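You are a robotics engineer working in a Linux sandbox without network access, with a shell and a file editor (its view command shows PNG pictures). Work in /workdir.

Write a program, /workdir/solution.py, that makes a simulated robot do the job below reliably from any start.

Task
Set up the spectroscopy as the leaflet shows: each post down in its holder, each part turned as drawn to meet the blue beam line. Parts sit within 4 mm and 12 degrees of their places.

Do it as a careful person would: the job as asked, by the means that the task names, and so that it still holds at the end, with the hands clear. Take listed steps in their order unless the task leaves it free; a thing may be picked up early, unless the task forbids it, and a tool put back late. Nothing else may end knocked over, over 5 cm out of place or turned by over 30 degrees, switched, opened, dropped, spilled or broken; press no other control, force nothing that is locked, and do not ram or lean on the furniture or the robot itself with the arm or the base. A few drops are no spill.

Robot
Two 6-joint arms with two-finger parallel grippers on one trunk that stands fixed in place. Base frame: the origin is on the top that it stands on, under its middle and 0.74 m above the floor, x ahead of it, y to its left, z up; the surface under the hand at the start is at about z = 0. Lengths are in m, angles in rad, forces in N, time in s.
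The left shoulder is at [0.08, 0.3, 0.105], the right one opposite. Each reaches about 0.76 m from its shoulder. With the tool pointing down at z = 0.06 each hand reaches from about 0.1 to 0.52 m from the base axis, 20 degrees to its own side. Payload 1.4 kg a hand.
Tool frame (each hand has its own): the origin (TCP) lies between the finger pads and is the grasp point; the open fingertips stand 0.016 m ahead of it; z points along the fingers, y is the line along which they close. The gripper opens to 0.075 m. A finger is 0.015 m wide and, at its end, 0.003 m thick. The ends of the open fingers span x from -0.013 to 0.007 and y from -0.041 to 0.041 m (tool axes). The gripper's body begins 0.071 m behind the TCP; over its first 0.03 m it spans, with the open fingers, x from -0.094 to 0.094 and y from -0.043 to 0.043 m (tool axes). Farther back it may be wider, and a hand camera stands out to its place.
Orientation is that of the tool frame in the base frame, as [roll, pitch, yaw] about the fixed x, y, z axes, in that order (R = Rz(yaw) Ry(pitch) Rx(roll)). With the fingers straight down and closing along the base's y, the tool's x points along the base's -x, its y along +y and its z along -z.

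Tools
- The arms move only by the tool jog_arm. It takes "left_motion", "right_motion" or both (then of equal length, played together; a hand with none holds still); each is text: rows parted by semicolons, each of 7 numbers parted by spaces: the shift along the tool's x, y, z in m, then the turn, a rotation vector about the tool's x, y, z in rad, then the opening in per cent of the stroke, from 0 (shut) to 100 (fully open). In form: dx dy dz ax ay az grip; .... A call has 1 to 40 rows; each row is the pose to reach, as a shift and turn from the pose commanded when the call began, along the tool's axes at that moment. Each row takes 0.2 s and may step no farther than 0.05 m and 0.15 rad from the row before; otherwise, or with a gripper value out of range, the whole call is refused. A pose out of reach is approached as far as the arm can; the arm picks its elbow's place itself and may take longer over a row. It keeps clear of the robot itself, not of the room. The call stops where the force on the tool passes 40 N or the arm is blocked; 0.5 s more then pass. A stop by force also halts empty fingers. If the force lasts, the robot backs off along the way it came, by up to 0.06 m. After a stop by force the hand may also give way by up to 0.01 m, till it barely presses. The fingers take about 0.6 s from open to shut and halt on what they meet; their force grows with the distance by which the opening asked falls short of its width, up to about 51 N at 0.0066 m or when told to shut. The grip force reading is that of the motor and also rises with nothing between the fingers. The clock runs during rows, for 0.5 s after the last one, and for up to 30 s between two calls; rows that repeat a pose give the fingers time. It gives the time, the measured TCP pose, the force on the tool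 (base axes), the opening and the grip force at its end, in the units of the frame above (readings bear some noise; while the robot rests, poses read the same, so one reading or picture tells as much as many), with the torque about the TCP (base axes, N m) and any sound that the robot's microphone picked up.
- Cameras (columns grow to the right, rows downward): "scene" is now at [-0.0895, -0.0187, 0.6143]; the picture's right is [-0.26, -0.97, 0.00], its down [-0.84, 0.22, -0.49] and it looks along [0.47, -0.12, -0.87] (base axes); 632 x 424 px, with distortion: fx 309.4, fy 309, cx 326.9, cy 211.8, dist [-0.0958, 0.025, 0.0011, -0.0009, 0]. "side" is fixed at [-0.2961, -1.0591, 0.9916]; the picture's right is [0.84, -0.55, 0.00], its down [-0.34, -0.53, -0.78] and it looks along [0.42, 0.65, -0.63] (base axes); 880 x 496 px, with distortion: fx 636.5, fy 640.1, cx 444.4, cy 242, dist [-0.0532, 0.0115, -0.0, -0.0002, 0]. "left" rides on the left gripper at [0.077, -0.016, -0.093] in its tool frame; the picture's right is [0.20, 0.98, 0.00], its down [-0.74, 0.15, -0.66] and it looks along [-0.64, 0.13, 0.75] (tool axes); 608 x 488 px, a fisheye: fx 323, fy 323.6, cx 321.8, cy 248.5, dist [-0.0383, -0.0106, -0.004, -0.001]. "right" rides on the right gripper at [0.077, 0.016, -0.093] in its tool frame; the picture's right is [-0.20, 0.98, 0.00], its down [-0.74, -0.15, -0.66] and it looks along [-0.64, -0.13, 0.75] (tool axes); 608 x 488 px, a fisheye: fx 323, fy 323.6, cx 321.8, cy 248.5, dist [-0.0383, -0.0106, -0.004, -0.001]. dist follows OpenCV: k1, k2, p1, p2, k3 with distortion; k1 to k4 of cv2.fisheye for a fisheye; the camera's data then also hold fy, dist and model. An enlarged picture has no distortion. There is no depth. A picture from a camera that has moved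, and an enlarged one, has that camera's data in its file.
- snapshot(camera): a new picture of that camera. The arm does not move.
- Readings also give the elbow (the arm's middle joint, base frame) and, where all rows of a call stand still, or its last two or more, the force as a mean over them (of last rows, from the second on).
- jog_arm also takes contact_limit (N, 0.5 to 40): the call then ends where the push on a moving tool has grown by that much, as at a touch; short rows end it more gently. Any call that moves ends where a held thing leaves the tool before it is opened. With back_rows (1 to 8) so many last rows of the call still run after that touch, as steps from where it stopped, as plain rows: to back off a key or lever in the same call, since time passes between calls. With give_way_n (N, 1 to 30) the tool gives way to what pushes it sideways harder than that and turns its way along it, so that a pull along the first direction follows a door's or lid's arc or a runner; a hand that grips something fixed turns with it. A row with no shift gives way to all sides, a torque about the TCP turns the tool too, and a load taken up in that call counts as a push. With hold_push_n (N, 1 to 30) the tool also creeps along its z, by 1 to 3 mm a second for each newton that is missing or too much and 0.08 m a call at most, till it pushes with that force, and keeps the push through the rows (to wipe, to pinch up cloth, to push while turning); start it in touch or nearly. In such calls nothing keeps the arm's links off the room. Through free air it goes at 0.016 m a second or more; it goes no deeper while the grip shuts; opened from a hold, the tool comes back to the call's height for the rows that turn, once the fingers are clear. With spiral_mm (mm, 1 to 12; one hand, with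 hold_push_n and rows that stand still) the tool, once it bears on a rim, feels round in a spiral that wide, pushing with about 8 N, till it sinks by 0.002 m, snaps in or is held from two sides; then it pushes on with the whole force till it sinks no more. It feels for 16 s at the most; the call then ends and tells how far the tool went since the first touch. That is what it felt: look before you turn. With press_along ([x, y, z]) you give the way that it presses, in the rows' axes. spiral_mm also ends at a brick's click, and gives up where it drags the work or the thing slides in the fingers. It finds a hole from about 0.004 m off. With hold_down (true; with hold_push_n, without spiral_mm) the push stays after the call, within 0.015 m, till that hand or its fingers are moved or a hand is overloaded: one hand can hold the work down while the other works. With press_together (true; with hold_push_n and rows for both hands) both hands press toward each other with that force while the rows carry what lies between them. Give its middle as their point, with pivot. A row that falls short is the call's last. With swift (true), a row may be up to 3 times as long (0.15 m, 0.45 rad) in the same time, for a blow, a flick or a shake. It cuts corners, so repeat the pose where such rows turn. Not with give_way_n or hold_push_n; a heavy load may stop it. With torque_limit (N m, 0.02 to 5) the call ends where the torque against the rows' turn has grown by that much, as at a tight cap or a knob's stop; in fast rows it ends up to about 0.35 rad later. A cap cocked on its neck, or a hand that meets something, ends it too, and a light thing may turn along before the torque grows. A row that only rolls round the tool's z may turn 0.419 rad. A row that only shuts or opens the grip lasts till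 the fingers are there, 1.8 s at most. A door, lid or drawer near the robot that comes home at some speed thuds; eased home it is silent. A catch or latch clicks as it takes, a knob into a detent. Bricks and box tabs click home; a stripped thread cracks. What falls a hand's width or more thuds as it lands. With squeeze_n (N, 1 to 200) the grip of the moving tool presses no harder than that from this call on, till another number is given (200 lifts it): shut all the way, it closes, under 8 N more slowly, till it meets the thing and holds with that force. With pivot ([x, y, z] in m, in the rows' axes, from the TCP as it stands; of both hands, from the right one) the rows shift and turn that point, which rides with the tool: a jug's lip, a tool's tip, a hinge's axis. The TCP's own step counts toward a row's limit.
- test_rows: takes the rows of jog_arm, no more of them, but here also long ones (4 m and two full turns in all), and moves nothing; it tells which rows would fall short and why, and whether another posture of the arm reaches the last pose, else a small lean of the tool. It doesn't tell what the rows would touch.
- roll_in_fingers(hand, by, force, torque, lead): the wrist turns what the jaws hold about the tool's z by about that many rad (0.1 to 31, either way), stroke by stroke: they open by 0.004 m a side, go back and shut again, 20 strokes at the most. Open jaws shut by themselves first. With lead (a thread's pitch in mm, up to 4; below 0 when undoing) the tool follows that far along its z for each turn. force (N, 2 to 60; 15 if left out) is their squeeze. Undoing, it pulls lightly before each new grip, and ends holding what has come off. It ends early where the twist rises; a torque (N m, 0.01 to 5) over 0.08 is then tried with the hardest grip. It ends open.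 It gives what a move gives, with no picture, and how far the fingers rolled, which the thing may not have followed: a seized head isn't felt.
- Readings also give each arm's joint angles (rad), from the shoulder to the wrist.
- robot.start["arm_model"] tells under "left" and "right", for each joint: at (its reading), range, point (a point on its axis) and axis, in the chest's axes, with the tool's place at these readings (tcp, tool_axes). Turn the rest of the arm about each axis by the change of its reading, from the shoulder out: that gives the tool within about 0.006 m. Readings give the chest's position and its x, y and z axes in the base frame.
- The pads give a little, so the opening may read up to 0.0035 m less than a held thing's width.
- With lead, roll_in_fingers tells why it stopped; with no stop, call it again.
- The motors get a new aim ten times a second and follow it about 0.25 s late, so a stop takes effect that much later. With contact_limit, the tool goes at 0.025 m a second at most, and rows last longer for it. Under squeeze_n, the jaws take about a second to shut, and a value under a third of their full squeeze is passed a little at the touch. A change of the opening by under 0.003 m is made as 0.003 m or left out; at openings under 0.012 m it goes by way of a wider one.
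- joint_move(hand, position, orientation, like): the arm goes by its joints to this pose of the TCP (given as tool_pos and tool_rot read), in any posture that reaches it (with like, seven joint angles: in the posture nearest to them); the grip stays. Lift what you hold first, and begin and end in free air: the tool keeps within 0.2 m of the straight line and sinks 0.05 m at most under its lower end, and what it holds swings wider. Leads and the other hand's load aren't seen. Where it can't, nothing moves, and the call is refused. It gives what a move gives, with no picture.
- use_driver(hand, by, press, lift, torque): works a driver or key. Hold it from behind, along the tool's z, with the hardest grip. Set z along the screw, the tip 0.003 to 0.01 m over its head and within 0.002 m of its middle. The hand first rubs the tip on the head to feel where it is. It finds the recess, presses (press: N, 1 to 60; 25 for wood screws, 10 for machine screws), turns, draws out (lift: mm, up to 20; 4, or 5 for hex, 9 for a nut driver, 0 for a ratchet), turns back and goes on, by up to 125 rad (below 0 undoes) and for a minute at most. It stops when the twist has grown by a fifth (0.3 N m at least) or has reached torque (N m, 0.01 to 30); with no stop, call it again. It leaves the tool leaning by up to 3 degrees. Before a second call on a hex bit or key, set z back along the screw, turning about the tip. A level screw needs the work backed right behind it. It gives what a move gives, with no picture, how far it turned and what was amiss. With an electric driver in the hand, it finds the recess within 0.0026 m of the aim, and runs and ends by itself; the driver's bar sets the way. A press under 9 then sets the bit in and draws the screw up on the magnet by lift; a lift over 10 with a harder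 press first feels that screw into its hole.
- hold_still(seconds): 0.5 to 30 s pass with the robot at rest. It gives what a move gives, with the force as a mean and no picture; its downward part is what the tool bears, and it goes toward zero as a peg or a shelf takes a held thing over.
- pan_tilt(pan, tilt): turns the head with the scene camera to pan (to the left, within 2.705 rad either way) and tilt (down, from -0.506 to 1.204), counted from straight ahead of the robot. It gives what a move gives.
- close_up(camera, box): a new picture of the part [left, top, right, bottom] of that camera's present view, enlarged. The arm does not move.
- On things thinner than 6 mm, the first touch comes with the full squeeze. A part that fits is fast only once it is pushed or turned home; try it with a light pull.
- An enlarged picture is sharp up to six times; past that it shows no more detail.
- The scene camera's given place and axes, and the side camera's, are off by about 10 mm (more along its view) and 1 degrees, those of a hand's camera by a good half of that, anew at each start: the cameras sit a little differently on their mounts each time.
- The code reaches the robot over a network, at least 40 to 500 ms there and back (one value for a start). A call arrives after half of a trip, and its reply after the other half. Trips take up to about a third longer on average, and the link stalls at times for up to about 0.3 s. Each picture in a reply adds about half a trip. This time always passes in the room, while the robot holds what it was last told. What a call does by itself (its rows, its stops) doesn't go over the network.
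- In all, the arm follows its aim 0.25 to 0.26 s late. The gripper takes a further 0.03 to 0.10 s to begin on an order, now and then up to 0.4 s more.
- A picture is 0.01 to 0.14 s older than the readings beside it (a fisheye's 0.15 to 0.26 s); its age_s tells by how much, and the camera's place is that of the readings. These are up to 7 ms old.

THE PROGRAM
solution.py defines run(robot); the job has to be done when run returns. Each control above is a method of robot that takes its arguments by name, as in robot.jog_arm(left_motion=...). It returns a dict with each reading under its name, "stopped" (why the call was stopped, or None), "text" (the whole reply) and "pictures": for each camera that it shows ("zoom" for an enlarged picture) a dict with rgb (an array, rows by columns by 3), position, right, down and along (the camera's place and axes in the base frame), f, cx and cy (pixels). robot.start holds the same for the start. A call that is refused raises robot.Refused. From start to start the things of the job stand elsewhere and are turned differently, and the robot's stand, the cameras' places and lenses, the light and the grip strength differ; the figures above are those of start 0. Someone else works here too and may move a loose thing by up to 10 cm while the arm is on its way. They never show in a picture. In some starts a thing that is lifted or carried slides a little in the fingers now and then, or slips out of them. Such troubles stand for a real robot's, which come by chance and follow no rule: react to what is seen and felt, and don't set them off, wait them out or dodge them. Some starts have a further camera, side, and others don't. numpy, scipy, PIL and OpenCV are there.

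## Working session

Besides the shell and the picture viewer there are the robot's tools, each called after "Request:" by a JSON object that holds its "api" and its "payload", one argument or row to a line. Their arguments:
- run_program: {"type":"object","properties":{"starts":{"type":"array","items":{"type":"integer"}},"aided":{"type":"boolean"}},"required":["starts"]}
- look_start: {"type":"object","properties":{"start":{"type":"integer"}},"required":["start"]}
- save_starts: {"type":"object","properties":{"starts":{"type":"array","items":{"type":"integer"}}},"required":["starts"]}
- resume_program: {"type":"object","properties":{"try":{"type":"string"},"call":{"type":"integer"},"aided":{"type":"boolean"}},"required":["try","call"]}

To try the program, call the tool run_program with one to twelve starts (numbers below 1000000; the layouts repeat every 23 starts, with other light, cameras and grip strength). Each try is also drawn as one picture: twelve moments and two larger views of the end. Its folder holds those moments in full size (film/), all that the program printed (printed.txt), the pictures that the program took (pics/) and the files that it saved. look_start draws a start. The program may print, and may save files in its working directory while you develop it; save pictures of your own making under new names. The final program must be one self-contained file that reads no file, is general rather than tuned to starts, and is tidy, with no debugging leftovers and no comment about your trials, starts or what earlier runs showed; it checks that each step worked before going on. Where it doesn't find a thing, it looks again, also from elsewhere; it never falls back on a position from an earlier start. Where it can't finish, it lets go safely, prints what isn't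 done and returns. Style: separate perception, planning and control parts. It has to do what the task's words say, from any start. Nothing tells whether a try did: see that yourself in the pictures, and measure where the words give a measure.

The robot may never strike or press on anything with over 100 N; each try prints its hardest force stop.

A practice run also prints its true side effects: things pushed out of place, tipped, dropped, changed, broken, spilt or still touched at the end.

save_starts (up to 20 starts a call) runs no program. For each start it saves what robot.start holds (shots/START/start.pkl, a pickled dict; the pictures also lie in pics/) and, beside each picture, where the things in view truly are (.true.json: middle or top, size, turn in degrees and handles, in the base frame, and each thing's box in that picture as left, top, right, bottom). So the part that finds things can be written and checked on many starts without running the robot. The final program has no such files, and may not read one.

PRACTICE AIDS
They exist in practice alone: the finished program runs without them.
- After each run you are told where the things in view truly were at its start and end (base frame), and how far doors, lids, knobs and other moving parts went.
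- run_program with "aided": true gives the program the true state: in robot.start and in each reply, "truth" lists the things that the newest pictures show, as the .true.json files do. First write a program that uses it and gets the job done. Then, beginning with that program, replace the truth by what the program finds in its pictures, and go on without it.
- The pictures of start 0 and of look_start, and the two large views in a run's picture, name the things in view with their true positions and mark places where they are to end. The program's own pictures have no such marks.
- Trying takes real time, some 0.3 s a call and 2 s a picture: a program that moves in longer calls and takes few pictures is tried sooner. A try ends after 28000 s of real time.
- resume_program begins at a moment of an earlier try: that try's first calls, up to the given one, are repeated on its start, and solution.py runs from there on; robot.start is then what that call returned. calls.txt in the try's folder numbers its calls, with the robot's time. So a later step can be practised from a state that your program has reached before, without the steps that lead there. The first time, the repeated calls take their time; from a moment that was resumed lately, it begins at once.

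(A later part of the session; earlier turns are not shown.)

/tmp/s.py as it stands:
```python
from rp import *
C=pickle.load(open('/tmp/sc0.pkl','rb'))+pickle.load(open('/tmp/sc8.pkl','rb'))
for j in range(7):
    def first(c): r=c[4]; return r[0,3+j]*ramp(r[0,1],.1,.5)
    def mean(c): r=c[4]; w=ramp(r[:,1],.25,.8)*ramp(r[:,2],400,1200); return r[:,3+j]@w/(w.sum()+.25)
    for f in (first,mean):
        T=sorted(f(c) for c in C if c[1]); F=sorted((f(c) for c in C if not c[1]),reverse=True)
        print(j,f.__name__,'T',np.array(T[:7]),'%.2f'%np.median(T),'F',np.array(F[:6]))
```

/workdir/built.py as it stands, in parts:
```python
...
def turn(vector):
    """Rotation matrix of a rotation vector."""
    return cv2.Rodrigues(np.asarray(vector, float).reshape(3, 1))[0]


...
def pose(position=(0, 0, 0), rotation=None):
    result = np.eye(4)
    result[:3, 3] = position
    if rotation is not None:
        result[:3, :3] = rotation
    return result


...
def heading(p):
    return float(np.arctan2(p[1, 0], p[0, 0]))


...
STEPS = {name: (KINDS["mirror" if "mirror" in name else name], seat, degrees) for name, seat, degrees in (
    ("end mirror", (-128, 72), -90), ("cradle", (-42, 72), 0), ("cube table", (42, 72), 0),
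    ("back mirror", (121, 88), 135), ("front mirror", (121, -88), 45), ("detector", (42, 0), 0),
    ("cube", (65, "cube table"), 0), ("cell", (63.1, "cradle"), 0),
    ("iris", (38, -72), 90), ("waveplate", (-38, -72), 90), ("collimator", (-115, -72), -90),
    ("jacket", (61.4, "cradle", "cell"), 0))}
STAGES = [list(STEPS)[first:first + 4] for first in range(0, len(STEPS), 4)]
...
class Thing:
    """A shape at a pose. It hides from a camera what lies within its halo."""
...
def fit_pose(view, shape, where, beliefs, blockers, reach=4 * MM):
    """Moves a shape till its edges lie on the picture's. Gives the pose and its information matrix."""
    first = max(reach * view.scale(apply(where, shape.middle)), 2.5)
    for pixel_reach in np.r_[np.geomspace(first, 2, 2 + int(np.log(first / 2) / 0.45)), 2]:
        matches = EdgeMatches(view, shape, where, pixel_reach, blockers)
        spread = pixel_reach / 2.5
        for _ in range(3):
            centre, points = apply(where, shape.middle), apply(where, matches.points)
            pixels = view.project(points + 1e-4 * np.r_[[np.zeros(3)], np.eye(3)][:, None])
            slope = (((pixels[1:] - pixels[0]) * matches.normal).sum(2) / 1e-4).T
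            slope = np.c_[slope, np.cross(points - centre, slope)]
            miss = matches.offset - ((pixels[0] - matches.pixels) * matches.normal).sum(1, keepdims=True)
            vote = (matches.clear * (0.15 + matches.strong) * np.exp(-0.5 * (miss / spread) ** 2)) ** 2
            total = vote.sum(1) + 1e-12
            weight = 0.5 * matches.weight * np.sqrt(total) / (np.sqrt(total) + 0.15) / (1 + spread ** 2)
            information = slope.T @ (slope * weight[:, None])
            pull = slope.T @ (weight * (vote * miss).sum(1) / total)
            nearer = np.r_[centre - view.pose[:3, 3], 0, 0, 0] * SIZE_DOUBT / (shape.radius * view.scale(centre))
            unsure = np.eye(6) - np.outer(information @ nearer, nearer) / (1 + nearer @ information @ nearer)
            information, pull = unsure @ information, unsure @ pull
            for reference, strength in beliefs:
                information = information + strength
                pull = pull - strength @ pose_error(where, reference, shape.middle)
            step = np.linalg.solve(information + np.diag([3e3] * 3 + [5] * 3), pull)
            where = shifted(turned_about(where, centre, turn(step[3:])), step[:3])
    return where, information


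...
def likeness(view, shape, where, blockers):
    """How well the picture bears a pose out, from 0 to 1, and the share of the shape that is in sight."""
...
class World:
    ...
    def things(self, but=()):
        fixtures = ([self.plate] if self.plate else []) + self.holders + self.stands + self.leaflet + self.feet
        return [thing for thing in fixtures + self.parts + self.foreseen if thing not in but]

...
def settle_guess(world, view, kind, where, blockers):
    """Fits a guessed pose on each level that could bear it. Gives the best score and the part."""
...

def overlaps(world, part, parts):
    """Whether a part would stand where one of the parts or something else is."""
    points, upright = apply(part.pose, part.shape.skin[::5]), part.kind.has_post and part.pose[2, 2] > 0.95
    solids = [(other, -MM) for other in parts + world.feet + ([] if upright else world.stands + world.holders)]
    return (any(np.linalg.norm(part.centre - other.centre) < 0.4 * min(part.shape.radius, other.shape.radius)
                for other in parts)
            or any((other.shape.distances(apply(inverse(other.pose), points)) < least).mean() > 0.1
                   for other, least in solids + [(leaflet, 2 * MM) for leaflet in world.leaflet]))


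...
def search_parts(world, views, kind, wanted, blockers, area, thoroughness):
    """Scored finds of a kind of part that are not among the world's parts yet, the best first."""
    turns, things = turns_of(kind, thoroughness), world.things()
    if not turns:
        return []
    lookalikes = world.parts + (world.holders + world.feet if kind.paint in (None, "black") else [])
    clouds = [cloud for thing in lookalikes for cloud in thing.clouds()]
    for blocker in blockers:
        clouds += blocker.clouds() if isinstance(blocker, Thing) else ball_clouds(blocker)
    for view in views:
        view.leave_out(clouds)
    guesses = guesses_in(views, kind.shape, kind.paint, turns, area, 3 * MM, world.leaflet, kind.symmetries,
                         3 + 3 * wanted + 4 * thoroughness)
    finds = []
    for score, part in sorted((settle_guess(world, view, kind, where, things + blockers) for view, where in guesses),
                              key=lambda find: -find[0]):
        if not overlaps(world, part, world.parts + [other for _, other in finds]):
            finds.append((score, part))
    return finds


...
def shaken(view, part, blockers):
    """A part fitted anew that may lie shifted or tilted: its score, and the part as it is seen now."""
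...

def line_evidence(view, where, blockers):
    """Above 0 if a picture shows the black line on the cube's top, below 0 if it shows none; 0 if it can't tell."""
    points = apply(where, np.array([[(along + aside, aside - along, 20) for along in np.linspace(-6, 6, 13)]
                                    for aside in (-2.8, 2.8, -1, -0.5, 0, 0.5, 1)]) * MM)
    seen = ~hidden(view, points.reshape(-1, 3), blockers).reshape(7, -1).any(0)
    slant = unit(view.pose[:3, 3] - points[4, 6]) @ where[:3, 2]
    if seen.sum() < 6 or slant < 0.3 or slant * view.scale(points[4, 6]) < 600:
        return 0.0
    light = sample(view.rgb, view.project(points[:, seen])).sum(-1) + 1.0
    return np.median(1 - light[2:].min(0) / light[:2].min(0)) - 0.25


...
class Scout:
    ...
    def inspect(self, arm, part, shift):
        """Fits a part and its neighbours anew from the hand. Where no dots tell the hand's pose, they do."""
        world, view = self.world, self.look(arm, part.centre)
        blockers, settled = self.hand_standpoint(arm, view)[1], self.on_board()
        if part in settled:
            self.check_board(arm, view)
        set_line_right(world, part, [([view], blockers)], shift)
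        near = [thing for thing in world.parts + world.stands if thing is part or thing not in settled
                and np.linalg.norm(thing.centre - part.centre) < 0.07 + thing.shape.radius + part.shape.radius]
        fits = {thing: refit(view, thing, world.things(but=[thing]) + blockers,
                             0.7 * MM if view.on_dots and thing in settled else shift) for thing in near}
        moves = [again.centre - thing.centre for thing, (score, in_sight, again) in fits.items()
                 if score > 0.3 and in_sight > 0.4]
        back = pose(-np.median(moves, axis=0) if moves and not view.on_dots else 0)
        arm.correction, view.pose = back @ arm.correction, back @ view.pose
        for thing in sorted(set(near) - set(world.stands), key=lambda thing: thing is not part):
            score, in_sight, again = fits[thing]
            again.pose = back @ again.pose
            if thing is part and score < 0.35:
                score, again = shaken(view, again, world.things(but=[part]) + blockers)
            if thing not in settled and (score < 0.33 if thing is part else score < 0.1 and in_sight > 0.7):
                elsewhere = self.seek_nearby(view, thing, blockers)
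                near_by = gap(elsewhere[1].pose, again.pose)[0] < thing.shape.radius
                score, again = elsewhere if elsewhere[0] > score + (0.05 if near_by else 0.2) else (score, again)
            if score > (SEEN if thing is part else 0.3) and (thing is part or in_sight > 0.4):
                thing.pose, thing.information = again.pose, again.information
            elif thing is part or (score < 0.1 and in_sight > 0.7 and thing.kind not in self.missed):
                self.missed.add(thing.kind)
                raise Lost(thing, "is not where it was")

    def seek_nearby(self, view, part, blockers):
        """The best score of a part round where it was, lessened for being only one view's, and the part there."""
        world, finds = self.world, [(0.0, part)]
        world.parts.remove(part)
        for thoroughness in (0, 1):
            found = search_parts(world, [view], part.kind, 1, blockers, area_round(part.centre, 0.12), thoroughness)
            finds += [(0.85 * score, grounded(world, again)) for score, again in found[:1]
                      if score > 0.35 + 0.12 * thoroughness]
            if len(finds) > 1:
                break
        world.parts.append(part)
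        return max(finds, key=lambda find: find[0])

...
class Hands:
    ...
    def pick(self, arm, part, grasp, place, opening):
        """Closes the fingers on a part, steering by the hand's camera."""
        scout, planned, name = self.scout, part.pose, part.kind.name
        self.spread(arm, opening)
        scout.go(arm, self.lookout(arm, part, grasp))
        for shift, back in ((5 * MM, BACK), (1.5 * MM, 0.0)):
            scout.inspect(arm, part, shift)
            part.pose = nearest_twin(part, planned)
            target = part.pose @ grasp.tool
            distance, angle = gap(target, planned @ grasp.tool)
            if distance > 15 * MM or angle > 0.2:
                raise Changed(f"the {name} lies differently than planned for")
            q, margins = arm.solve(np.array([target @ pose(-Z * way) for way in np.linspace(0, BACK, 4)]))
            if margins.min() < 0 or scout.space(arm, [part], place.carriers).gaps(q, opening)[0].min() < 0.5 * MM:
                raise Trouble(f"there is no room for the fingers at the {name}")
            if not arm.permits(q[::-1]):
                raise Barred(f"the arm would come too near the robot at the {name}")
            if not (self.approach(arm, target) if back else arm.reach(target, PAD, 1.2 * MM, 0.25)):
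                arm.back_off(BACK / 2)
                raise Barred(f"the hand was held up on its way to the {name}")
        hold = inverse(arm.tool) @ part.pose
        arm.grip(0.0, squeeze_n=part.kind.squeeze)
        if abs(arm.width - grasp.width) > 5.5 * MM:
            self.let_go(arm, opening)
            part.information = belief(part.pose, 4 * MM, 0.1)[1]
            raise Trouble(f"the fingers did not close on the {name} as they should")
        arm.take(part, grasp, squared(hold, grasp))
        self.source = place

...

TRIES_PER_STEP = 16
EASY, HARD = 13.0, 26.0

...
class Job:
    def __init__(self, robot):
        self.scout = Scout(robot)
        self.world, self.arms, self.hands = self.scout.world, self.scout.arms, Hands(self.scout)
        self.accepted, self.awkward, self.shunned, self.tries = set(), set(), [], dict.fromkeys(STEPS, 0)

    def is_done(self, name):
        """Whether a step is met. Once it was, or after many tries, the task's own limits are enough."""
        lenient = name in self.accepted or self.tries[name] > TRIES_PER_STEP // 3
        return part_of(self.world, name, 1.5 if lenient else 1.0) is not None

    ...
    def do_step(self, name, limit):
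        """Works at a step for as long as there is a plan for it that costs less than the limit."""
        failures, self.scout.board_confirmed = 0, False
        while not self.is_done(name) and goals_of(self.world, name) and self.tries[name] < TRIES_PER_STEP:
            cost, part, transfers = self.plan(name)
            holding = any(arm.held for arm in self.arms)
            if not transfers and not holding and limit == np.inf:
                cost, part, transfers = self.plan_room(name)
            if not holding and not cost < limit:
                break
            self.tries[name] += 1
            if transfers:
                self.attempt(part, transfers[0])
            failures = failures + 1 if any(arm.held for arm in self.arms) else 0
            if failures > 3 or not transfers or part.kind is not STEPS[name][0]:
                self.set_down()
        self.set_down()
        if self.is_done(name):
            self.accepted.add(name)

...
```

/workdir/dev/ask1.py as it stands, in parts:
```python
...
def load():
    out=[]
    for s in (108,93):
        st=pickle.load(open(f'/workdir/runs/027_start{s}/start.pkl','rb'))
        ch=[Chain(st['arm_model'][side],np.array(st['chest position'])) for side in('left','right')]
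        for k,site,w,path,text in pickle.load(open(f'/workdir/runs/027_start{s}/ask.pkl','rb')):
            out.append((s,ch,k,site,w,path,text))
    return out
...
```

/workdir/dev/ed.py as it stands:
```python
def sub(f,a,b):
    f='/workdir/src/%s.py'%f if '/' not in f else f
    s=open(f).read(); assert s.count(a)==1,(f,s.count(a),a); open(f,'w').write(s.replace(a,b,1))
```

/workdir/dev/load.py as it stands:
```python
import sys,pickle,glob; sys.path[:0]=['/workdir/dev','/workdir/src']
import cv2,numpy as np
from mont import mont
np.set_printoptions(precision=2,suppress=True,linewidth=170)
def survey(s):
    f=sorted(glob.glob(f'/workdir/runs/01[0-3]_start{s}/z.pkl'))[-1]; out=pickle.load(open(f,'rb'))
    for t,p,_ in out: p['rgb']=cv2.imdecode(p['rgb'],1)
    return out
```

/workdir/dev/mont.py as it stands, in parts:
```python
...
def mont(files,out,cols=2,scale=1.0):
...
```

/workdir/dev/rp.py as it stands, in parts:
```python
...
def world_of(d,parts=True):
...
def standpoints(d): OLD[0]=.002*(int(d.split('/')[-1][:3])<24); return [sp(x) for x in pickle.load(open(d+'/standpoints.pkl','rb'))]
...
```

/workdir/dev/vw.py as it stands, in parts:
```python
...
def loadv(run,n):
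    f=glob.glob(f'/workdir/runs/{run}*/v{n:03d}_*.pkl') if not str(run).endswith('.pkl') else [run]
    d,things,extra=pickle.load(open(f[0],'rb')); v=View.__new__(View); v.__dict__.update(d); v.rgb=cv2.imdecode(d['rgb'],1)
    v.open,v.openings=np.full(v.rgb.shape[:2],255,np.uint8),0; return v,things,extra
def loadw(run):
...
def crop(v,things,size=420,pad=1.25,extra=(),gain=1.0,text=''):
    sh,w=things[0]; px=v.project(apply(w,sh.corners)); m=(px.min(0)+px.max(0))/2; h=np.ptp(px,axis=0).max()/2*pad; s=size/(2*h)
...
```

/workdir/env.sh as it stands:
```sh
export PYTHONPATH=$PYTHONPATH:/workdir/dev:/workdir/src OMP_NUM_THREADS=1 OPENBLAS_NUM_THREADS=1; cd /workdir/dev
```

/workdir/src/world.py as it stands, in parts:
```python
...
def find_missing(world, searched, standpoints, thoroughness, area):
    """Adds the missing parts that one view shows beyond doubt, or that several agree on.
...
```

```bash
cd /workdir; . ./env.sh; cp -r ../src ../src_bak14 2>/dev/null; python - <<'E'
from ed import sub
sub('world','''def line_evidence(view, where, blockers):''','''def rolled(world, view, part, blockers):
    """The best score of a part that may lie on any of its long sides, and the part as it is seen so."""
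    flat = pose(part.centre, turn(Z * heading(part.pose)))
    starts = [flat @ pose(rotation=turn(X * k * np.pi / 2)) @ pose(-part.shape.middle) for k in range(4)]
    return max((settle_guess(world, view, part.kind, start, blockers) for start in starts), key=lambda find: find[0])


def line_evidence(view, where, blockers):''')
E
cat > t20.py <<'E'
from vw import *
from scout import *
import time
ims=[]
for a in sys.argv[1:]:
    r,ns=a.split(':')
    W=loadw(r)
    fs=sorted(glob.glob(f'/workdir/runs/{r}/world*.pkl'),key=lambda f:int(f.split('world')[-1][:-4]))
    d=pickle.load(open(fs[-1],'rb')); W.parts=[Thing(KINDS[k].shape,p,KINDS[k]) for k,p in d['parts'] if k!='jacket']
    for n in map(int,ns.split(',')):
        v,t,e=loadv(r,n)
        if t[0][0]!='jacket': continue
        part=Thing(KINDS['jacket'].shape,t[0][1],KINDS['jacket'])
        bl=W.things()+[Thing(FINGERS[i if i>0 else 0],p) if not isinstance(i,np.ndarray) else i for i,p in []]
        s0=likeness(v,part.shape,part.pose,bl)[0]; t0=time.time()
        s,p=rolled(W,v,part,bl)
        print(r,n,'%.2f -> %.2f'%(s0,s),(p.centre*1e3).round(1),p.pose[:3,2].round(2),'%.1fs'%(time.time()-t0), type(e))
        ims.append(crop(v,[(part.shape,p.pose)],size=256,pad=1.4,gain=1.3,text='%d %.2f'%(n,s)))
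mont(ims,'/workdir/pics/a.png',6)
E
python t20.py 032_start141:102,105,106,107,108,109,110,111,112,113,121,122,123,135,136 032_start150:111,114,115,116,117,125,126,127,140
```

```text
032_start141 102 0.73 -> 0.72 [ 401.2 -215.5   15.4] [0. 0. 1.] 0.1s <class 'NoneType'>
032_start141 105 0.36 -> 0.36 [ 384.2 -178.3   17.4] [1.   0.05 0.01] 0.1s <class 'NoneType'>
032_start141 106 0.07 -> 0.15 [ 380.4 -187.2   17.3] [ 1.   -0.05 -0.04] 0.1s <class 'NoneType'>
032_start141 107 0.20 -> 0.35 [ 384.  -163.8   20.3] [-0.07 -0.38  0.92] 0.1s <class 'NoneType'>
032_start141 108 0.38 -> 0.54 [ 381.3 -182.8   13.2] [1.   0.08 0.01] 0.1s <class 'NoneType'>
032_start141 109 0.42 -> 0.29 [ 385.9 -152.5   23.9] [-0.13 -0.42  0.9 ] 0.1s <class 'NoneType'>
032_start141 110 0.50 -> 0.61 [ 381.8 -176.1   26.6] [-0.99 -0.06 -0.08] 0.1s <class 'NoneType'>
032_start141 111 0.17 -> 0.34 [ 383.6 -163.6   20.9] [-0.06 -0.42  0.91] 0.1s <class 'NoneType'>
032_start141 112 0.35 -> 0.38 [ 387.  -179.8   17.4] [1.   0.08 0.01] 0.1s <class 'NoneType'>
032_start141 113 0.49 -> 0.53 [ 386.8 -174.9   24.6] [1.   0.07 0.06] 0.1s <class 'NoneType'>
032_start141 121 0.41 -> 0.80 [ 190.6 -227.6   16.8] [-0.01 -1.    0.01] 0.1s <class 'NoneType'>
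032_start141 122 0.35 -> 0.75 [ 188.8 -228.8   18.1] [-0.01 -1.    0.02] 0.1s <class 'NoneType'>
032_start141 123 0.37 -> 0.75 [ 188.5 -229.4   17.7] [-0.01 -1.   -0.  ] 0.1s <class 'NoneType'>
032_start141 135 0.44 -> 0.80 [ 201.3 -230.7   17.6] [-0.71 -0.71 -0.  ] 0.1s <class 'NoneType'>
032_start141 136 0.32 -> 0.72 [ 201.6 -231.3   17.2] [-0.71 -0.71  0.01] 0.1s <class 'NoneType'>
032_start150 111 0.70 -> 0.70 [ 331.  -465.7   15.8] [0.01 0.   1.  ] 0.1s <class 'NoneType'>
032_start150 114 0.49 -> 0.75 [ 381.6 -448.    17.7] [ 0.77  0.63 -0.01] 0.1s <class 'NoneType'>
032_start150 115 0.38 -> 0.71 [ 381.3 -447.7   16.4] [ 0.77  0.63 -0.01] 0.1s <class 'NoneType'>
032_start150 116 0.48 -> 0.77 [ 379.5 -451.8   17.7] [ 0.75  0.66 -0.01] 0.1s <class 'NoneType'>
032_start150 117 0.41 -> 0.76 [ 379.1 -451.5   16.5] [ 0.76  0.65 -0.01] 0.1s <class 'NoneType'>
032_start150 125 0.38 -> 0.74 [157.4 -60.4  17.4] [-1.    0.01 -0.  ] 0.1s <class 'NoneType'>
032_start150 126 0.28 -> 0.58 [158.2 -61.6  16.8] [-1.   -0.02 -0.03] 0.1s <class 'NoneType'>
032_start150 127 0.74 -> 0.75 [159.2 -60.   17.1] [-1.   -0.01 -0.01] 0.1s <class 'NoneType'>
032_start150 140 0.64 -> 0.00 [414.6 -69.4  36.4] [0. 0. 1.] 0.1s <class 'NoneType'>
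```

View /workdir/pics/a.png

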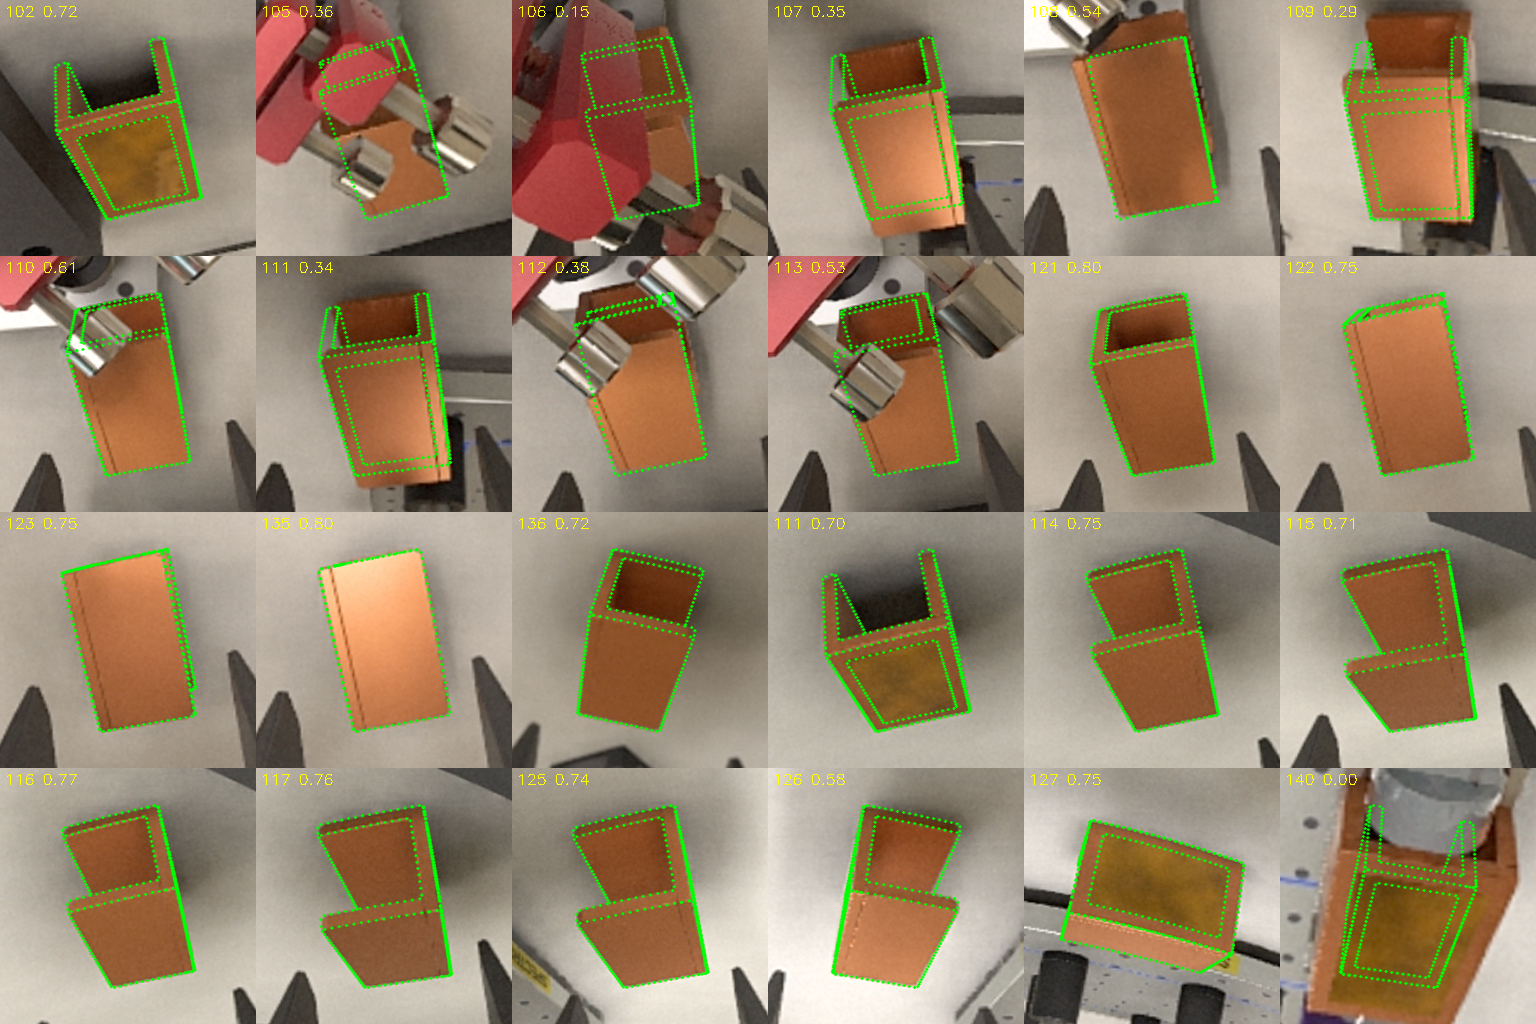

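```bash
cd /workdir; . ./env.sh; python - <<'E'
from ed import sub
sub('world','''    """The best score of a part that may lie on any of its long sides, and the part as it is seen so."""
    flat = pose(part.centre, turn(Z * heading(part.pose)))
    starts = [flat @ pose(rotation=turn(X * k * np.pi / 2)) @ pose(-part.shape.middle) for k in range(4)]
''','''    """The best score of a part that may lie on any of its long sides, flat or propped up, and the part so."""
    starts = [pose(part.centre, turn(Z * heading(part.pose)) @ turn(Y * pitch) @ turn(X * k * np.pi / 2))
              @ pose(-part.shape.middle) for pitch in (0, -0.4, 0.4) for k in range(4)]
''')
E
python t20.py 032_start141:102,105,106,107,108,109,110,111,112,113,121,122,123,135,136 032_start150:111,114,115,116,117,125,126,127,140
```

```text
032_start141 102 0.73 -> 0.72 [ 401.2 -215.5   15.4] [0. 0. 1.] 0.4s <class 'NoneType'>
032_start141 105 0.36 -> 0.40 [ 384.1 -176.3   26.1] [-0.99 -0.06 -0.08] 0.4s <class 'NoneType'>
032_start141 106 0.07 -> 0.20 [ 381.5 -171.2   26.4] [ 0.99 -0.16  0.  ] 0.3s <class 'NoneType'>
032_start141 107 0.20 -> 0.35 [ 384.  -163.8   20.3] [-0.07 -0.38  0.92] 0.3s <class 'NoneType'>
032_start141 108 0.38 -> 0.55 [ 381.6 -175.9   27.3] [-1.   -0.06 -0.07] 0.4s <class 'NoneType'>
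032_start141 109 0.42 -> 0.49 [ 382.1 -170.8   27.5] [1.   0.07 0.05] 0.4s <class 'NoneType'>
032_start141 110 0.50 -> 0.65 [ 381.8 -176.1   27.8] [-1.   -0.06 -0.08] 0.4s <class 'NoneType'>
032_start141 111 0.17 -> 0.34 [ 383.6 -163.6   20.9] [-0.06 -0.42  0.91] 0.3s <class 'NoneType'>
032_start141 112 0.35 -> 0.54 [ 387.7 -176.    27.4] [-0.99 -0.06 -0.08] 0.4s <class 'NoneType'>
032_start141 113 0.49 -> 0.61 [ 387.  -174.4   28.4] [-0.99 -0.06 -0.09] 0.4s <class 'NoneType'>
032_start141 121 0.41 -> 0.80 [ 190.6 -227.6   16.8] [-0.01 -1.    0.01] 0.4s <class 'NoneType'>
032_start141 122 0.35 -> 0.75 [ 188.8 -228.8   18.1] [-0.01 -1.    0.02] 0.4s <class 'NoneType'>
032_start141 123 0.37 -> 0.75 [ 188.5 -229.4   17.7] [-0.01 -1.   -0.  ] 0.4s <class 'NoneType'>
032_start141 135 0.44 -> 0.80 [ 201.3 -230.7   17.6] [-0.71 -0.71 -0.  ] 0.3s <class 'NoneType'>
032_start141 136 0.32 -> 0.72 [ 201.6 -231.3   17.2] [-0.71 -0.71  0.01] 0.4s <class 'NoneType'>
032_start150 111 0.70 -> 0.70 [ 331.  -465.7   15.8] [0.01 0.   1.  ] 0.4s <class 'NoneType'>
032_start150 114 0.49 -> 0.75 [ 381.6 -448.    17.7] [ 0.77  0.63 -0.01] 0.4s <class 'NoneType'>
032_start150 115 0.38 -> 0.71 [ 381.3 -447.7   16.4] [ 0.77  0.63 -0.01] 0.4s <class 'NoneType'>
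032_start150 116 0.48 -> 0.77 [ 379.5 -451.8   17.7] [ 0.75  0.66 -0.01] 0.4s <class 'NoneType'>
032_start150 117 0.41 -> 0.76 [ 379.1 -451.5   16.5] [ 0.76  0.65 -0.01] 0.4s <class 'NoneType'>
032_start150 125 0.38 -> 0.74 [157.4 -60.4  17.4] [-1.    0.01 -0.  ] 0.4s <class 'NoneType'>
032_start150 126 0.28 -> 0.58 [158.2 -61.6  16.8] [-1.   -0.02 -0.03] 0.4s <class 'NoneType'>
032_start150 127 0.74 -> 0.75 [159.2 -60.   17.1] [-1.   -0.01 -0.01] 0.3s <class 'NoneType'>
032_start150 140 0.64 -> 0.31 [421.5 -66.9  50.6] [ 0.98 -0.2  -0.02] 0.2s <class 'NoneType'>
```

View /workdir/pics/a.png

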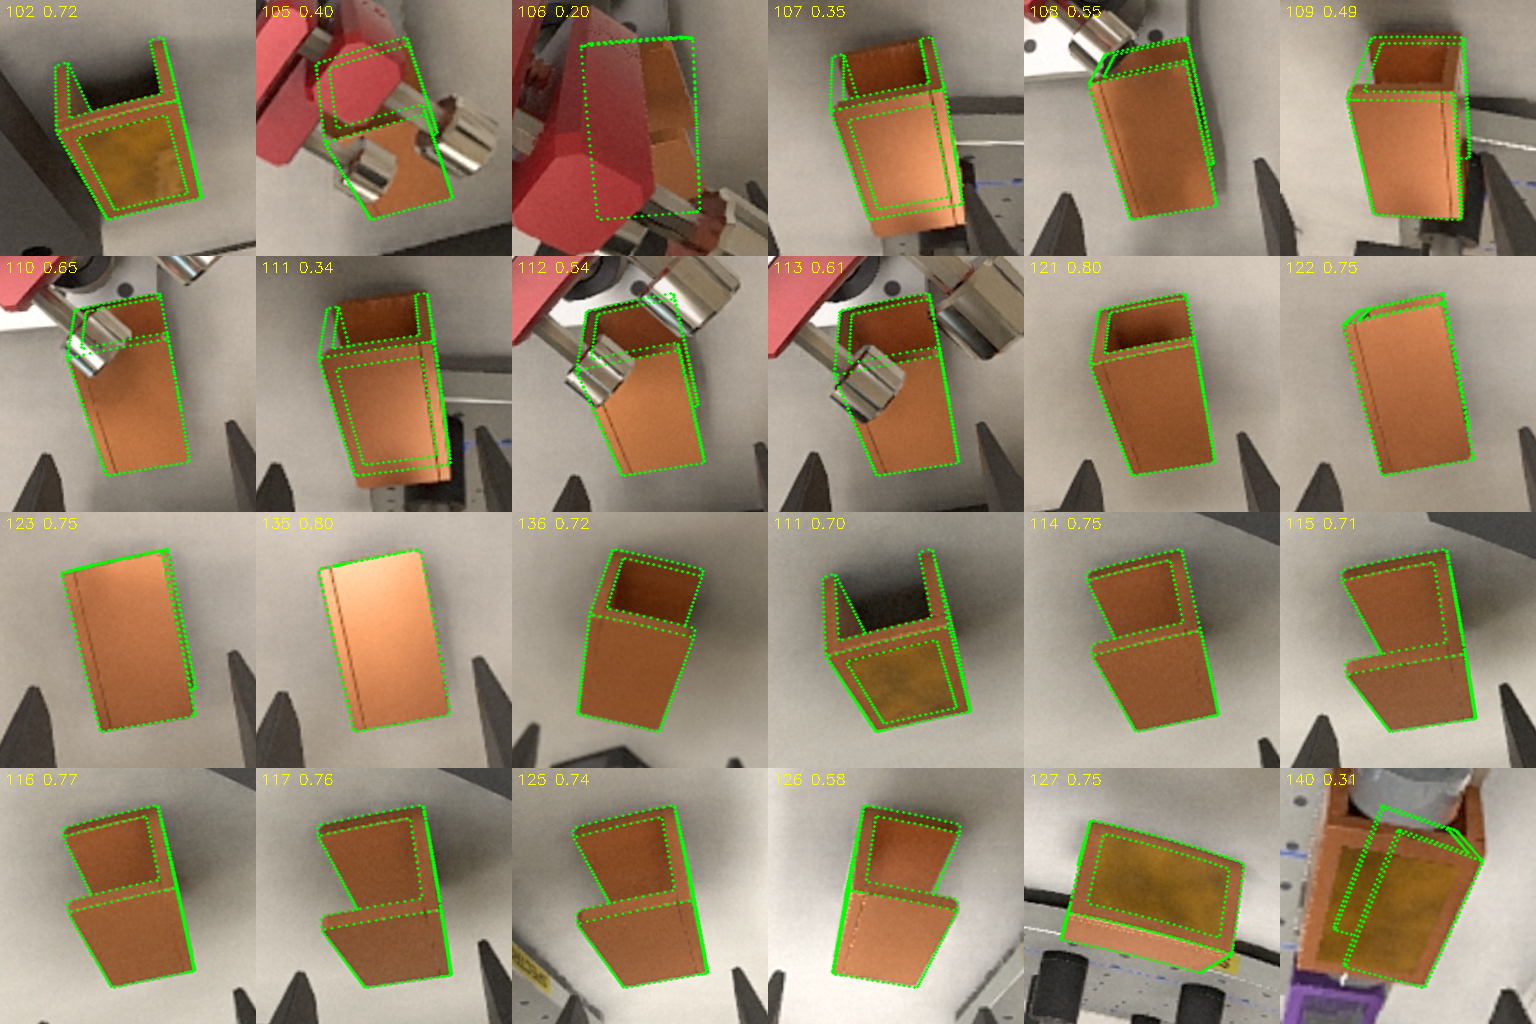

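```bash
cd /workdir; . ./env.sh; python - <<'E'
from ed import sub
sub('world','''def rolled(world, view, part, blockers):
    """The best score of a part that may lie on any of its long sides, flat or propped up, and the part so."""
    starts = [pose(part.centre, turn(Z * heading(part.pose)) @ turn(Y * pitch) @ turn(X * k * np.pi / 2))
              @ pose(-part.shape.middle) for pitch in (0, -0.4, 0.4) for k in range(4)]
    return max((settle_guess(world, view, part.kind, start, blockers) for start in starts), key=lambda find: find[0])


''','')
sub('world','''def overlaps(world, part, parts):''','''def rolled(world, view, score, part, blockers):
    """A score and its part; or better ones, if it is the jacket, which looks much alike on each long side."""
    if part.kind.name != "jacket" or not 0.12 < score < 0.6:
        return score, part
    starts = [pose(part.centre, turn(Z * heading(part.pose)) @ turn(Y * pitch) @ turn(X * k * np.pi / 2))
              @ pose(-part.shape.middle) for pitch in (0, -0.4, 0.4) for k in range(4)]
    best = max((settle_guess(world, view, part.kind, start, blockers) for start in starts), key=lambda find: find[0])
    return best if best[0] > score + 0.05 else (score, part)


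def overlaps(world, part, parts):''')
sub('world','''    finds = []
    for score, part in sorted((settle_guess(world, view, kind, where, things + blockers) for view, where in guesses),
                              key=lambda find: -find[0]):
''','''    blockers, finds = things + blockers, []
    fits = [rolled(world, view, *settle_guess(world, view, kind, where, blockers), blockers) for view, where in guesses]
    for score, part in sorted(fits, key=lambda find: -find[0]):
''')
sub('scout','''            if thing is part and score < 0.35:
                score, again = shaken(view, again, world.things(but=[part]) + blockers)
''','''            if thing is part and score < 0.35:
                score, again = shaken(view, again, world.things(but=[part]) + blockers)
            score, again = rolled(world, view, score, again, world.things(but=[thing]) + blockers)
''')
sub('scout','''            if len(finds) > 1:
                break
''','''            if finds[-1][0] > 0.42:
                break
''')
sub('hands','''        if abs(arm.width - grasp.width) > 5.5 * MM:''','''        if abs(arm.width - grasp.width) > (5.5 if part.kind.has_post else 2.5) * MM:''')
E
grep -ln "standpoints.pkl" *.py; sed -n 1,40p $(grep -ln "standpoints.pkl" t*.py | head -1)
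```

```text
rp.py
sv.py
tracer.py
"""dev logging behind the trace() hook; the log goes to log.txt in the run's folder"""
import time,pickle,os
from job import *
np.set_printoptions(precision=1,suppress=True,linewidth=200)
T0=time.time(); F=open('log.txt','w'); N=[0]; CLOCK=[0]; MOVES=[]; ST=[0]
def log(*a): print('[%4.0f %4.0f]'%(time.time()-T0,CLOCK[0]),*a,file=F,flush=True)
def e6(e): return '%s %s'%(e[:3]*1e3,np.degrees(e[3:]))
def packed(view): p=view.__dict__; return {k:(cv2.imencode('.png',p[k])[1] if k=='rgb' else p[k]) for k in('rgb','size','focal','centre','lens','dist','stated','pose')}
def shot(view,things,tag,extra=None):
    N[0]+=1; name='v%03d_%s'%(N[0],tag.replace(' ',''))
    p=view.__dict__; pickle.dump(({k:(cv2.imencode('.png',p[k])[1] if k=='rgb' else p[k]) for k in('rgb','size','focal','centre','lens','dist','stated','pose')},[(k,w) for k,w in things],extra),open(name+'.pkl','wb')); return name
def dump_world(s,name):
    W=s.world; pickle.dump(dict(board=W.board,stands=[(STANDS.index(t.shape),t.pose) for t in W.stands],leaflet=[t.pose for t in W.leaflet],parts=[(p.kind.name,p.pose) for p in W.parts],models=[(a.model.errors,a.model.camera) for a in s.arms]),open(name,'wb'))
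def describe(t):
    T=t.target; return '%s%s w%d/%d/%d lean %d/%d %s'%(t.arm.side[0].upper(),'~' if t.swing is not None else '',t.grasp.width*1e3,t.openings[0]*1e3,t.openings[1]*1e3,*(np.degrees(np.arccos(-(p.pose@t.grasp.tool)[2,2])) for p in(t.source,T)),'goal' if T.final else 'H%d'%T.holder if T.holder is not None else 'table')
def hook(tag,*a):
    if tag=='move':
        arm,path,leads,r=a; start=arm.aim; pressing=False; arm.force=np.array(r[arm.side+'_force']); CLOCK[0]=r.get('time',0); want=arm.chain.forward(path[-1]); e=pose_error(arm.chain.forward(arm.q),want,np.zeros(3))
        MOVES.append((arm.side,start,arm.lead,np.array(path),np.array(leads),arm.q.copy(),arm.held is not None,arm.force,arm.width))
        bad=r['stopped'] or 'out of reach' in r['text']
        log('   mv',arm.side[0],len(path),'d %.1f'%(gap(arm.chain.forward(start),want)[0]*1e3),'err',e6(e),'F',arm.force,'w %.1f'%(arm.width*1e3),'P' if pressing else '',('!! %s | %s'%(r['stopped'],[l for l in r['text'].split('\n') if 'reach' in l or 'stop' in l.lower()])) if bad else '',[l for l in r['text'].split('\n') if 'sound' in l.lower() or 'heard' in l] or '')
    elif tag=='cand': log('  cand',a[0],a[1],'%.2f %.2f w%.1f'%a[2:5],a[5].centre*1e3)
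    elif tag=='fixture': log('  fixture %.2f'%a[0],None if a[1] is None else a[1][:2,3]*1e3)
    elif tag=='calshot': log('  calshot %.2f'%a[0])
    elif tag=='calibrated':
        m=a[0].model; log('calibrated',a[0].side,m.errors*1e3,(m.camera-m.stated_camera)[:3,3]*1e3)
        log('    res',np.array([np.linalg.norm(pose_error(m.tool(q)@m.camera,c,p)[:3]) for q,c,p in m.sightings])*1e3)
    elif tag=='world':
        s=a[0]
        if not os.path.exists('standpoints.pkl'): pickle.dump([([packed(v) for v in vs],[b if not isinstance(b,Thing) else (1 if b.shape is FINGERS[1] else -1,b.pose) for b in bs]) for vs,bs in a[1]],open('standpoints.pkl','wb'))
        dump_world(s,'world%d.pkl'%N[0]); log('world',len(s.world.stands),len(s.world.leaflet),[(k.name,c) for k,c in missing_kinds(s.world)])
        for p in s.world.parts: log('    ',p.kind.name,p.centre*1e3,p.pose[2,:3],round(np.degrees(heading(p.pose))))
    elif tag=='dots': arm,cam,point=a; log('  dots',e6(pose_error(cam,arm.tool@arm.model.camera,apply(inverse(cam),point))))
    elif tag=='update':
        v,p,g,sc,ins=a; log('  update',p.kind.name,'%.2f sight %.2f'%(sc,ins),e6(pose_error(g.pose,p.pose,p.shape.middle)),'at',g.centre*1e3,shot(v,[(p.kind.name,g.pose)],p.kind.name))
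    elif tag=='closed': arm,p,g,t=a; log(' closed',p.kind.name,'width %.1f of %.1f'%(arm.width*1e3,g.width*1e3),e6(pose_error(arm.tool,t,PAD)))
    elif tag=='line': log('  line',np.argmax(a[0]),np.round(a[0]*100).astype(int))
    elif tag=='steady': ST[0]=a[0]
    elif tag=='inhand':
        arm,v,w,f,sc=a; log('  inhand %.2f %.2f'%(ST[0],sc)+' SLID'*f,e6(pose_error(inverse(arm.tool)@w,arm.hold,arm.held.shape.middle)),shot(v,[(arm.held.kind.name,w)],'held',(arm.tool,arm.width,arm.hold)))
```

```bash
cd /workdir; . ./env.sh; python - <<'E'
from ed import sub
sub('scout','''            if thing is part and score < 0.35:
                score, again = shaken(view, again, world.things(but=[part]) + blockers)
            score, again = rolled(world, view, score, again, world.things(but=[thing]) + blockers)
''','''            if thing is part:
                others = world.things(but=[part]) + blockers
                score, again = shaken(view, again, others) if score < 0.35 else (score, again)
                score, again = rolled(world, view, score, again, others)
''')
E
cat rp.py | head -40
```

```text
"""replay of saved surveys"""
from load import *
from goals import *
import time,os,json
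from truth import truth
OLD=[0.0]
def unpack(p):
    v=View.__new__(View); v.__dict__.update(p); v.rgb=cv2.imdecode(p['rgb'],1); v.open,v.openings=np.full(v.rgb.shape[:2],255,np.uint8),0; v.pose=shifted(v.pose,-Z*OLD[0]); return v
def sp(x): return [unpack(v) for v in x[0]],[b if not isinstance(b,tuple) else Thing(FINGERS[b[0]],shifted(b[1],-Z*OLD[0]),halo=1.2*MM) for b in x[1]]
def folder(L):
    c=[f for f in glob.glob('/workdir/runs/0*_start*/standpoints.pkl') if int(f.split('start')[1].split('/')[0])%23==L]
    return os.path.dirname(sorted(c)[-1]) if c else None
def world_of(d,parts=True):
    w=pickle.load(open(d+'/world0.pkl','rb')); W=World([np.array([.06,.3,0]),np.array([.06,-.3,0])]); L=int(d.split('start')[1])%23
    class R: start=pickle.load(open(d+'/start.pkl' if os.path.exists(d+'/start.pkl') else f'/workdir/shots/{L}/start.pkl','rb'))
    R.start['pictures']=pickle.load(open(f'/workdir/shots/{L}/start.pkl','rb'))['pictures']
    arms=[Arm(R,h) for h in('left','right')]; W=World([a.chain.base for a in arms])
    for a,(e,c) in zip(arms,w['models']): a.model.errors,a.model.camera=e,c; a.q=a.aim=PARK.copy()
    W.put_board(w['board']); W.stands=[Thing(STANDS[i],p) for i,p in w['stands']]; W.leaflet=[Thing(LEAFLET,p) for p in w['leaflet']]
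    if parts: W.parts=[Thing(KINDS[n].shape,p,KINDS[n]) for n,p in w['parts']]; W.trodden=[p.centre[:2] for p in W.parts]
    return arms,W
def standpoints(d): OLD[0]=.002*(int(d.split('/')[-1][:3])<24); return [sp(x) for x in pickle.load(open(d+'/standpoints.pkl','rb'))]
def extras(d): return [(a,p,[sp(x) for x in xs]) for a,p,xs in pickle.load(open(d+'/extra.pkl','rb'))] if os.path.exists(d+'/extra.pkl') else []
def kind_of(o): n=o['name']; return 'stand' if 'stand' in n or 'rest' in n else 'cube table' if 'table' in n else n.split()[-1]
def compare(W,L):
    T=[o for o in truth(L) if kind_of(o) in KINDS or kind_of(o)=='stand']; out=[]; mine=[(p.kind.name,p.centre) for p in W.parts]+[('stand',s.centre) for s in W.stands]
    for n,c in mine:
        o=min([o for o in T if kind_of(o)==n],key=lambda o:np.linalg.norm(c-o['centre']),default=None)
        if o is not None and np.linalg.norm(c-o['centre'])<.02: T.remove(o)
        else: out.append('EXTRA %s %s'%(n,np.round(c*1e3)))
    return out+['MISSED %s %s'%(o['name'],np.round(np.array(o['centre'])*1e3)) for o in T]+['no leaflet']*(not W.leaflet)
if __name__=='__main__':
    import resource
    for L in map(int,sys.argv[1:]):
        d=folder(L); t=time.process_time(); arms,W=world_of(d); print(L,d[-11:],'was',compare(W,L)); W.parts=[]; S=standpoints(d)
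        find_fixtures(W,S[0][0],S[0][1][0]); find_missing(W,S[:1],S[:1],0,W.area)
        H=[h for th in (0,1) for h in find_missing(W,S[:1],S[:13],th,W.area)]; print('   hints',[(p.kind.name,round(float(s),2),np.round(p.centre*1e3).tolist()) for s,p in sorted(H,key=lambda h:-h[0]) if p.kind in dict(missing_kinds(W))][:3])
        print('   now',compare(W,L),'%.0fs'%(time.process_time()-t),resource.getrusage(0).ru_maxrss//1024,'MB',flush=True)
```

```bash
cd /workdir; . ./env.sh; cat > t21.py <<'E'
from rp import *
import world as wm
for d in sorted(glob.glob('/workdir/runs/03[012]_start*'))[int(sys.argv[1])::2]:
    if not os.path.exists(d+'/standpoints.pkl'): continue
    arms,W=world_of(d); old=[p for p in W.parts if p.kind.name=='jacket']; W.parts=[p for p in W.parts if p not in old]; S=standpoints(d); t=time.process_time()
    find_missing(W,S[:1],S[:1],0,W.area); new=[p for p in W.parts if p.kind.name=='jacket']
    print(d[-12:],[(p.centre*1e3).round(0).tolist() for p in old],[((p.centre*1e3).round(0).tolist(),p.pose[:3,2].round(2).tolist()) for p in new],'%.1fs'%(time.process_time()-t),flush=True)
E
(python t21.py 0 > /tmp/a0 &  python t21.py 1 > /tmp/a1; wait); cat /tmp/a0 /tmp/a1
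```

```text
030_start113 [[180.0, -452.0, 16.0]] [([180.0, -452.0, 16.0], [0.01, -0.01, 1.0])] 2.5s
030_start116 [[351.0, -374.0, 16.0]] [([351.0, -374.0, 16.0], [-0.01, 0.02, 1.0])] 2.4s
030_start130 [[109.0, -126.0, 16.0]] [([109.0, -126.0, 16.0], [-0.01, -0.0, 1.0])] 1.7s
030_start133 [[138.0, -231.0, 16.0]] [([138.0, -231.0, 16.0], [0.01, 0.02, 1.0])] 2.6s
031_start138 [[482.0, -548.0, 16.0]] [([482.0, -548.0, 16.0], [0.0, -0.0, 1.0])] 2.8s
031_start142 [[424.0, -243.0, 16.0]] [([424.0, -243.0, 16.0], [-0.02, 0.01, 1.0])] 2.1s
031_start153 [[107.0, -131.0, 16.0]] [([107.0, -131.0, 16.0], [-0.01, -0.0, 1.0])] 2.4s
031_start158 [[305.0, -223.0, 16.0]] [([305.0, -223.0, 16.0], [0.01, 0.01, 1.0])] 2.4s
032_start141 [[401.0, -216.0, 16.0]] [([402.0, -216.0, 16.0], [0.02, 0.0, 1.0])] 3.2s
032_start144 [[422.0, -575.0, 16.0]] [([422.0, -575.0, 16.0], [0.01, 0.01, 1.0])] 2.8s
032_start146 [[246.0, -473.0, 16.0]] [([246.0, -473.0, 16.0], [0.01, -0.0, 1.0])] 2.7s
032_start149 [[367.0, -431.0, 16.0]] [([367.0, -431.0, 16.0], [0.01, -0.0, 1.0])] 2.6s
030_start115 [[478.0, -551.0, 16.0]] [([478.0, -550.0, 16.0], [0.0, -0.0, 1.0])] 3.0s
030_start119 [[425.0, -240.0, 16.0]] [([425.0, -240.0, 16.0], [-0.01, 0.01, 1.0])] 2.1s
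030_start131 [[567.0, -161.0, 16.0]] [([567.0, -161.0, 16.0], [0.02, 0.02, 1.0])] 2.1s
030_start140 [[528.0, -336.0, 16.0]] [([528.0, -336.0, 16.0], [0.01, 0.01, 1.0])] 2.6s
031_start139 [[347.0, -377.0, 16.0]] [([347.0, -377.0, 16.0], [-0.01, 0.01, 1.0])] 2.1s
031_start148 [[295.0, -321.0, 16.0]] [([295.0, -321.0, 16.0], [0.01, 0.0, 1.0])] 3.4s
031_start154 [[566.0, -164.0, 16.0]] [([566.0, -164.0, 16.0], [0.01, 0.01, 1.0])] 2.7s
031_start159 [[177.0, -456.0, 16.0]] [([177.0, -455.0, 16.0], [0.01, -0.0, 1.0])] 2.8s
032_start143 [[262.0, -445.0, 16.0]] [([262.0, -445.0, 16.0], [-0.0, 0.02, 1.0])] 2.7s
032_start145 [[401.0, -140.0, 16.0]] [([401.0, -140.0, 16.0], [0.01, 0.01, 1.0])] 2.4s
032_start147 [[204.0, -398.0, 16.0]] [([204.0, -398.0, 16.0], [-0.01, 0.01, 1.0])] 2.7s
032_start150 [[331.0, -465.0, 16.0]] [([331.0, -465.0, 16.0], [0.0, -0.02, 1.0])] 2.7s
```

```bash
cd /workdir; . ./env.sh; python - <<'E'
from ed import sub
sub('job','''TRIES_PER_STEP = 16
''','''TRIES_BY_ROUND = (16, 24, 32)
''')
sub('job','''        self.accepted, self.awkward, self.shunned, self.tries = set(), set(), [], dict.fromkeys(STEPS, 0)
''','''        self.accepted, self.awkward, self.shunned = set(), set(), []
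        self.tries, self.most_tries = dict.fromkeys(STEPS, 0), 0
''')
sub('job','''self.tries[name] > TRIES_PER_STEP // 3''','''self.tries[name] > 5''')
sub('job','''self.tries[name] < TRIES_PER_STEP:''','''self.tries[name] < self.most_tries:''')
sub('job','''        for _ in range(3):
            for names in STAGES:''','''        for most_tries in TRIES_BY_ROUND:
            self.most_tries = most_tries
            for names in STAGES:''')
E
grep -n "TRIES" ../src/*.py *.py | head; cd /workdir; python build.py; cat solution.py | head -30
```

```text
../src/job.py:7:TRIES_BY_ROUND = (16, 24, 32)
../src/job.py:153:        for most_tries in TRIES_BY_ROUND:
import os; os.environ['OMP_NUM_THREADS']=os.environ['OPENBLAS_NUM_THREADS']='1'
import sys; sys.path[:0]=['/workdir/dev','/workdir/src']
import tracer, job, builtins
def run(robot):
    job.print=lambda *a:(builtins.print(*a),tracer.log('PRINT',*a))
    tracer.pickle.dump({k:v for k,v in robot.start.items() if k!='pictures'},open('start.pkl','wb'))
    try: job.run(robot)
    finally: tracer.finish()
python3.13: can't open file '/workdir/build.py': [Errno 2] No such file or directory
```

```bash
cd /workdir; . ./env.sh; python build.py; grep -n "most_tries\|tries" t8.py | head; (JIG=9 SEED=5 timeout 500 python t8.py 3 12 | tail -8)
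```

```text
2994 lines
unused local open_maps _version
L 3 seed 5 transfers 17 14s  mirr* mirr crad cube mirr* mirr* mirr dete cube cell mirr* mirr* mirr iris wave coll jack
L 12 seed 5 transfers 17 7s  mirr* mirr* mirr crad cube mirr* mirr mirr* mirr* mirr dete cube cell iris wave coll jack
```

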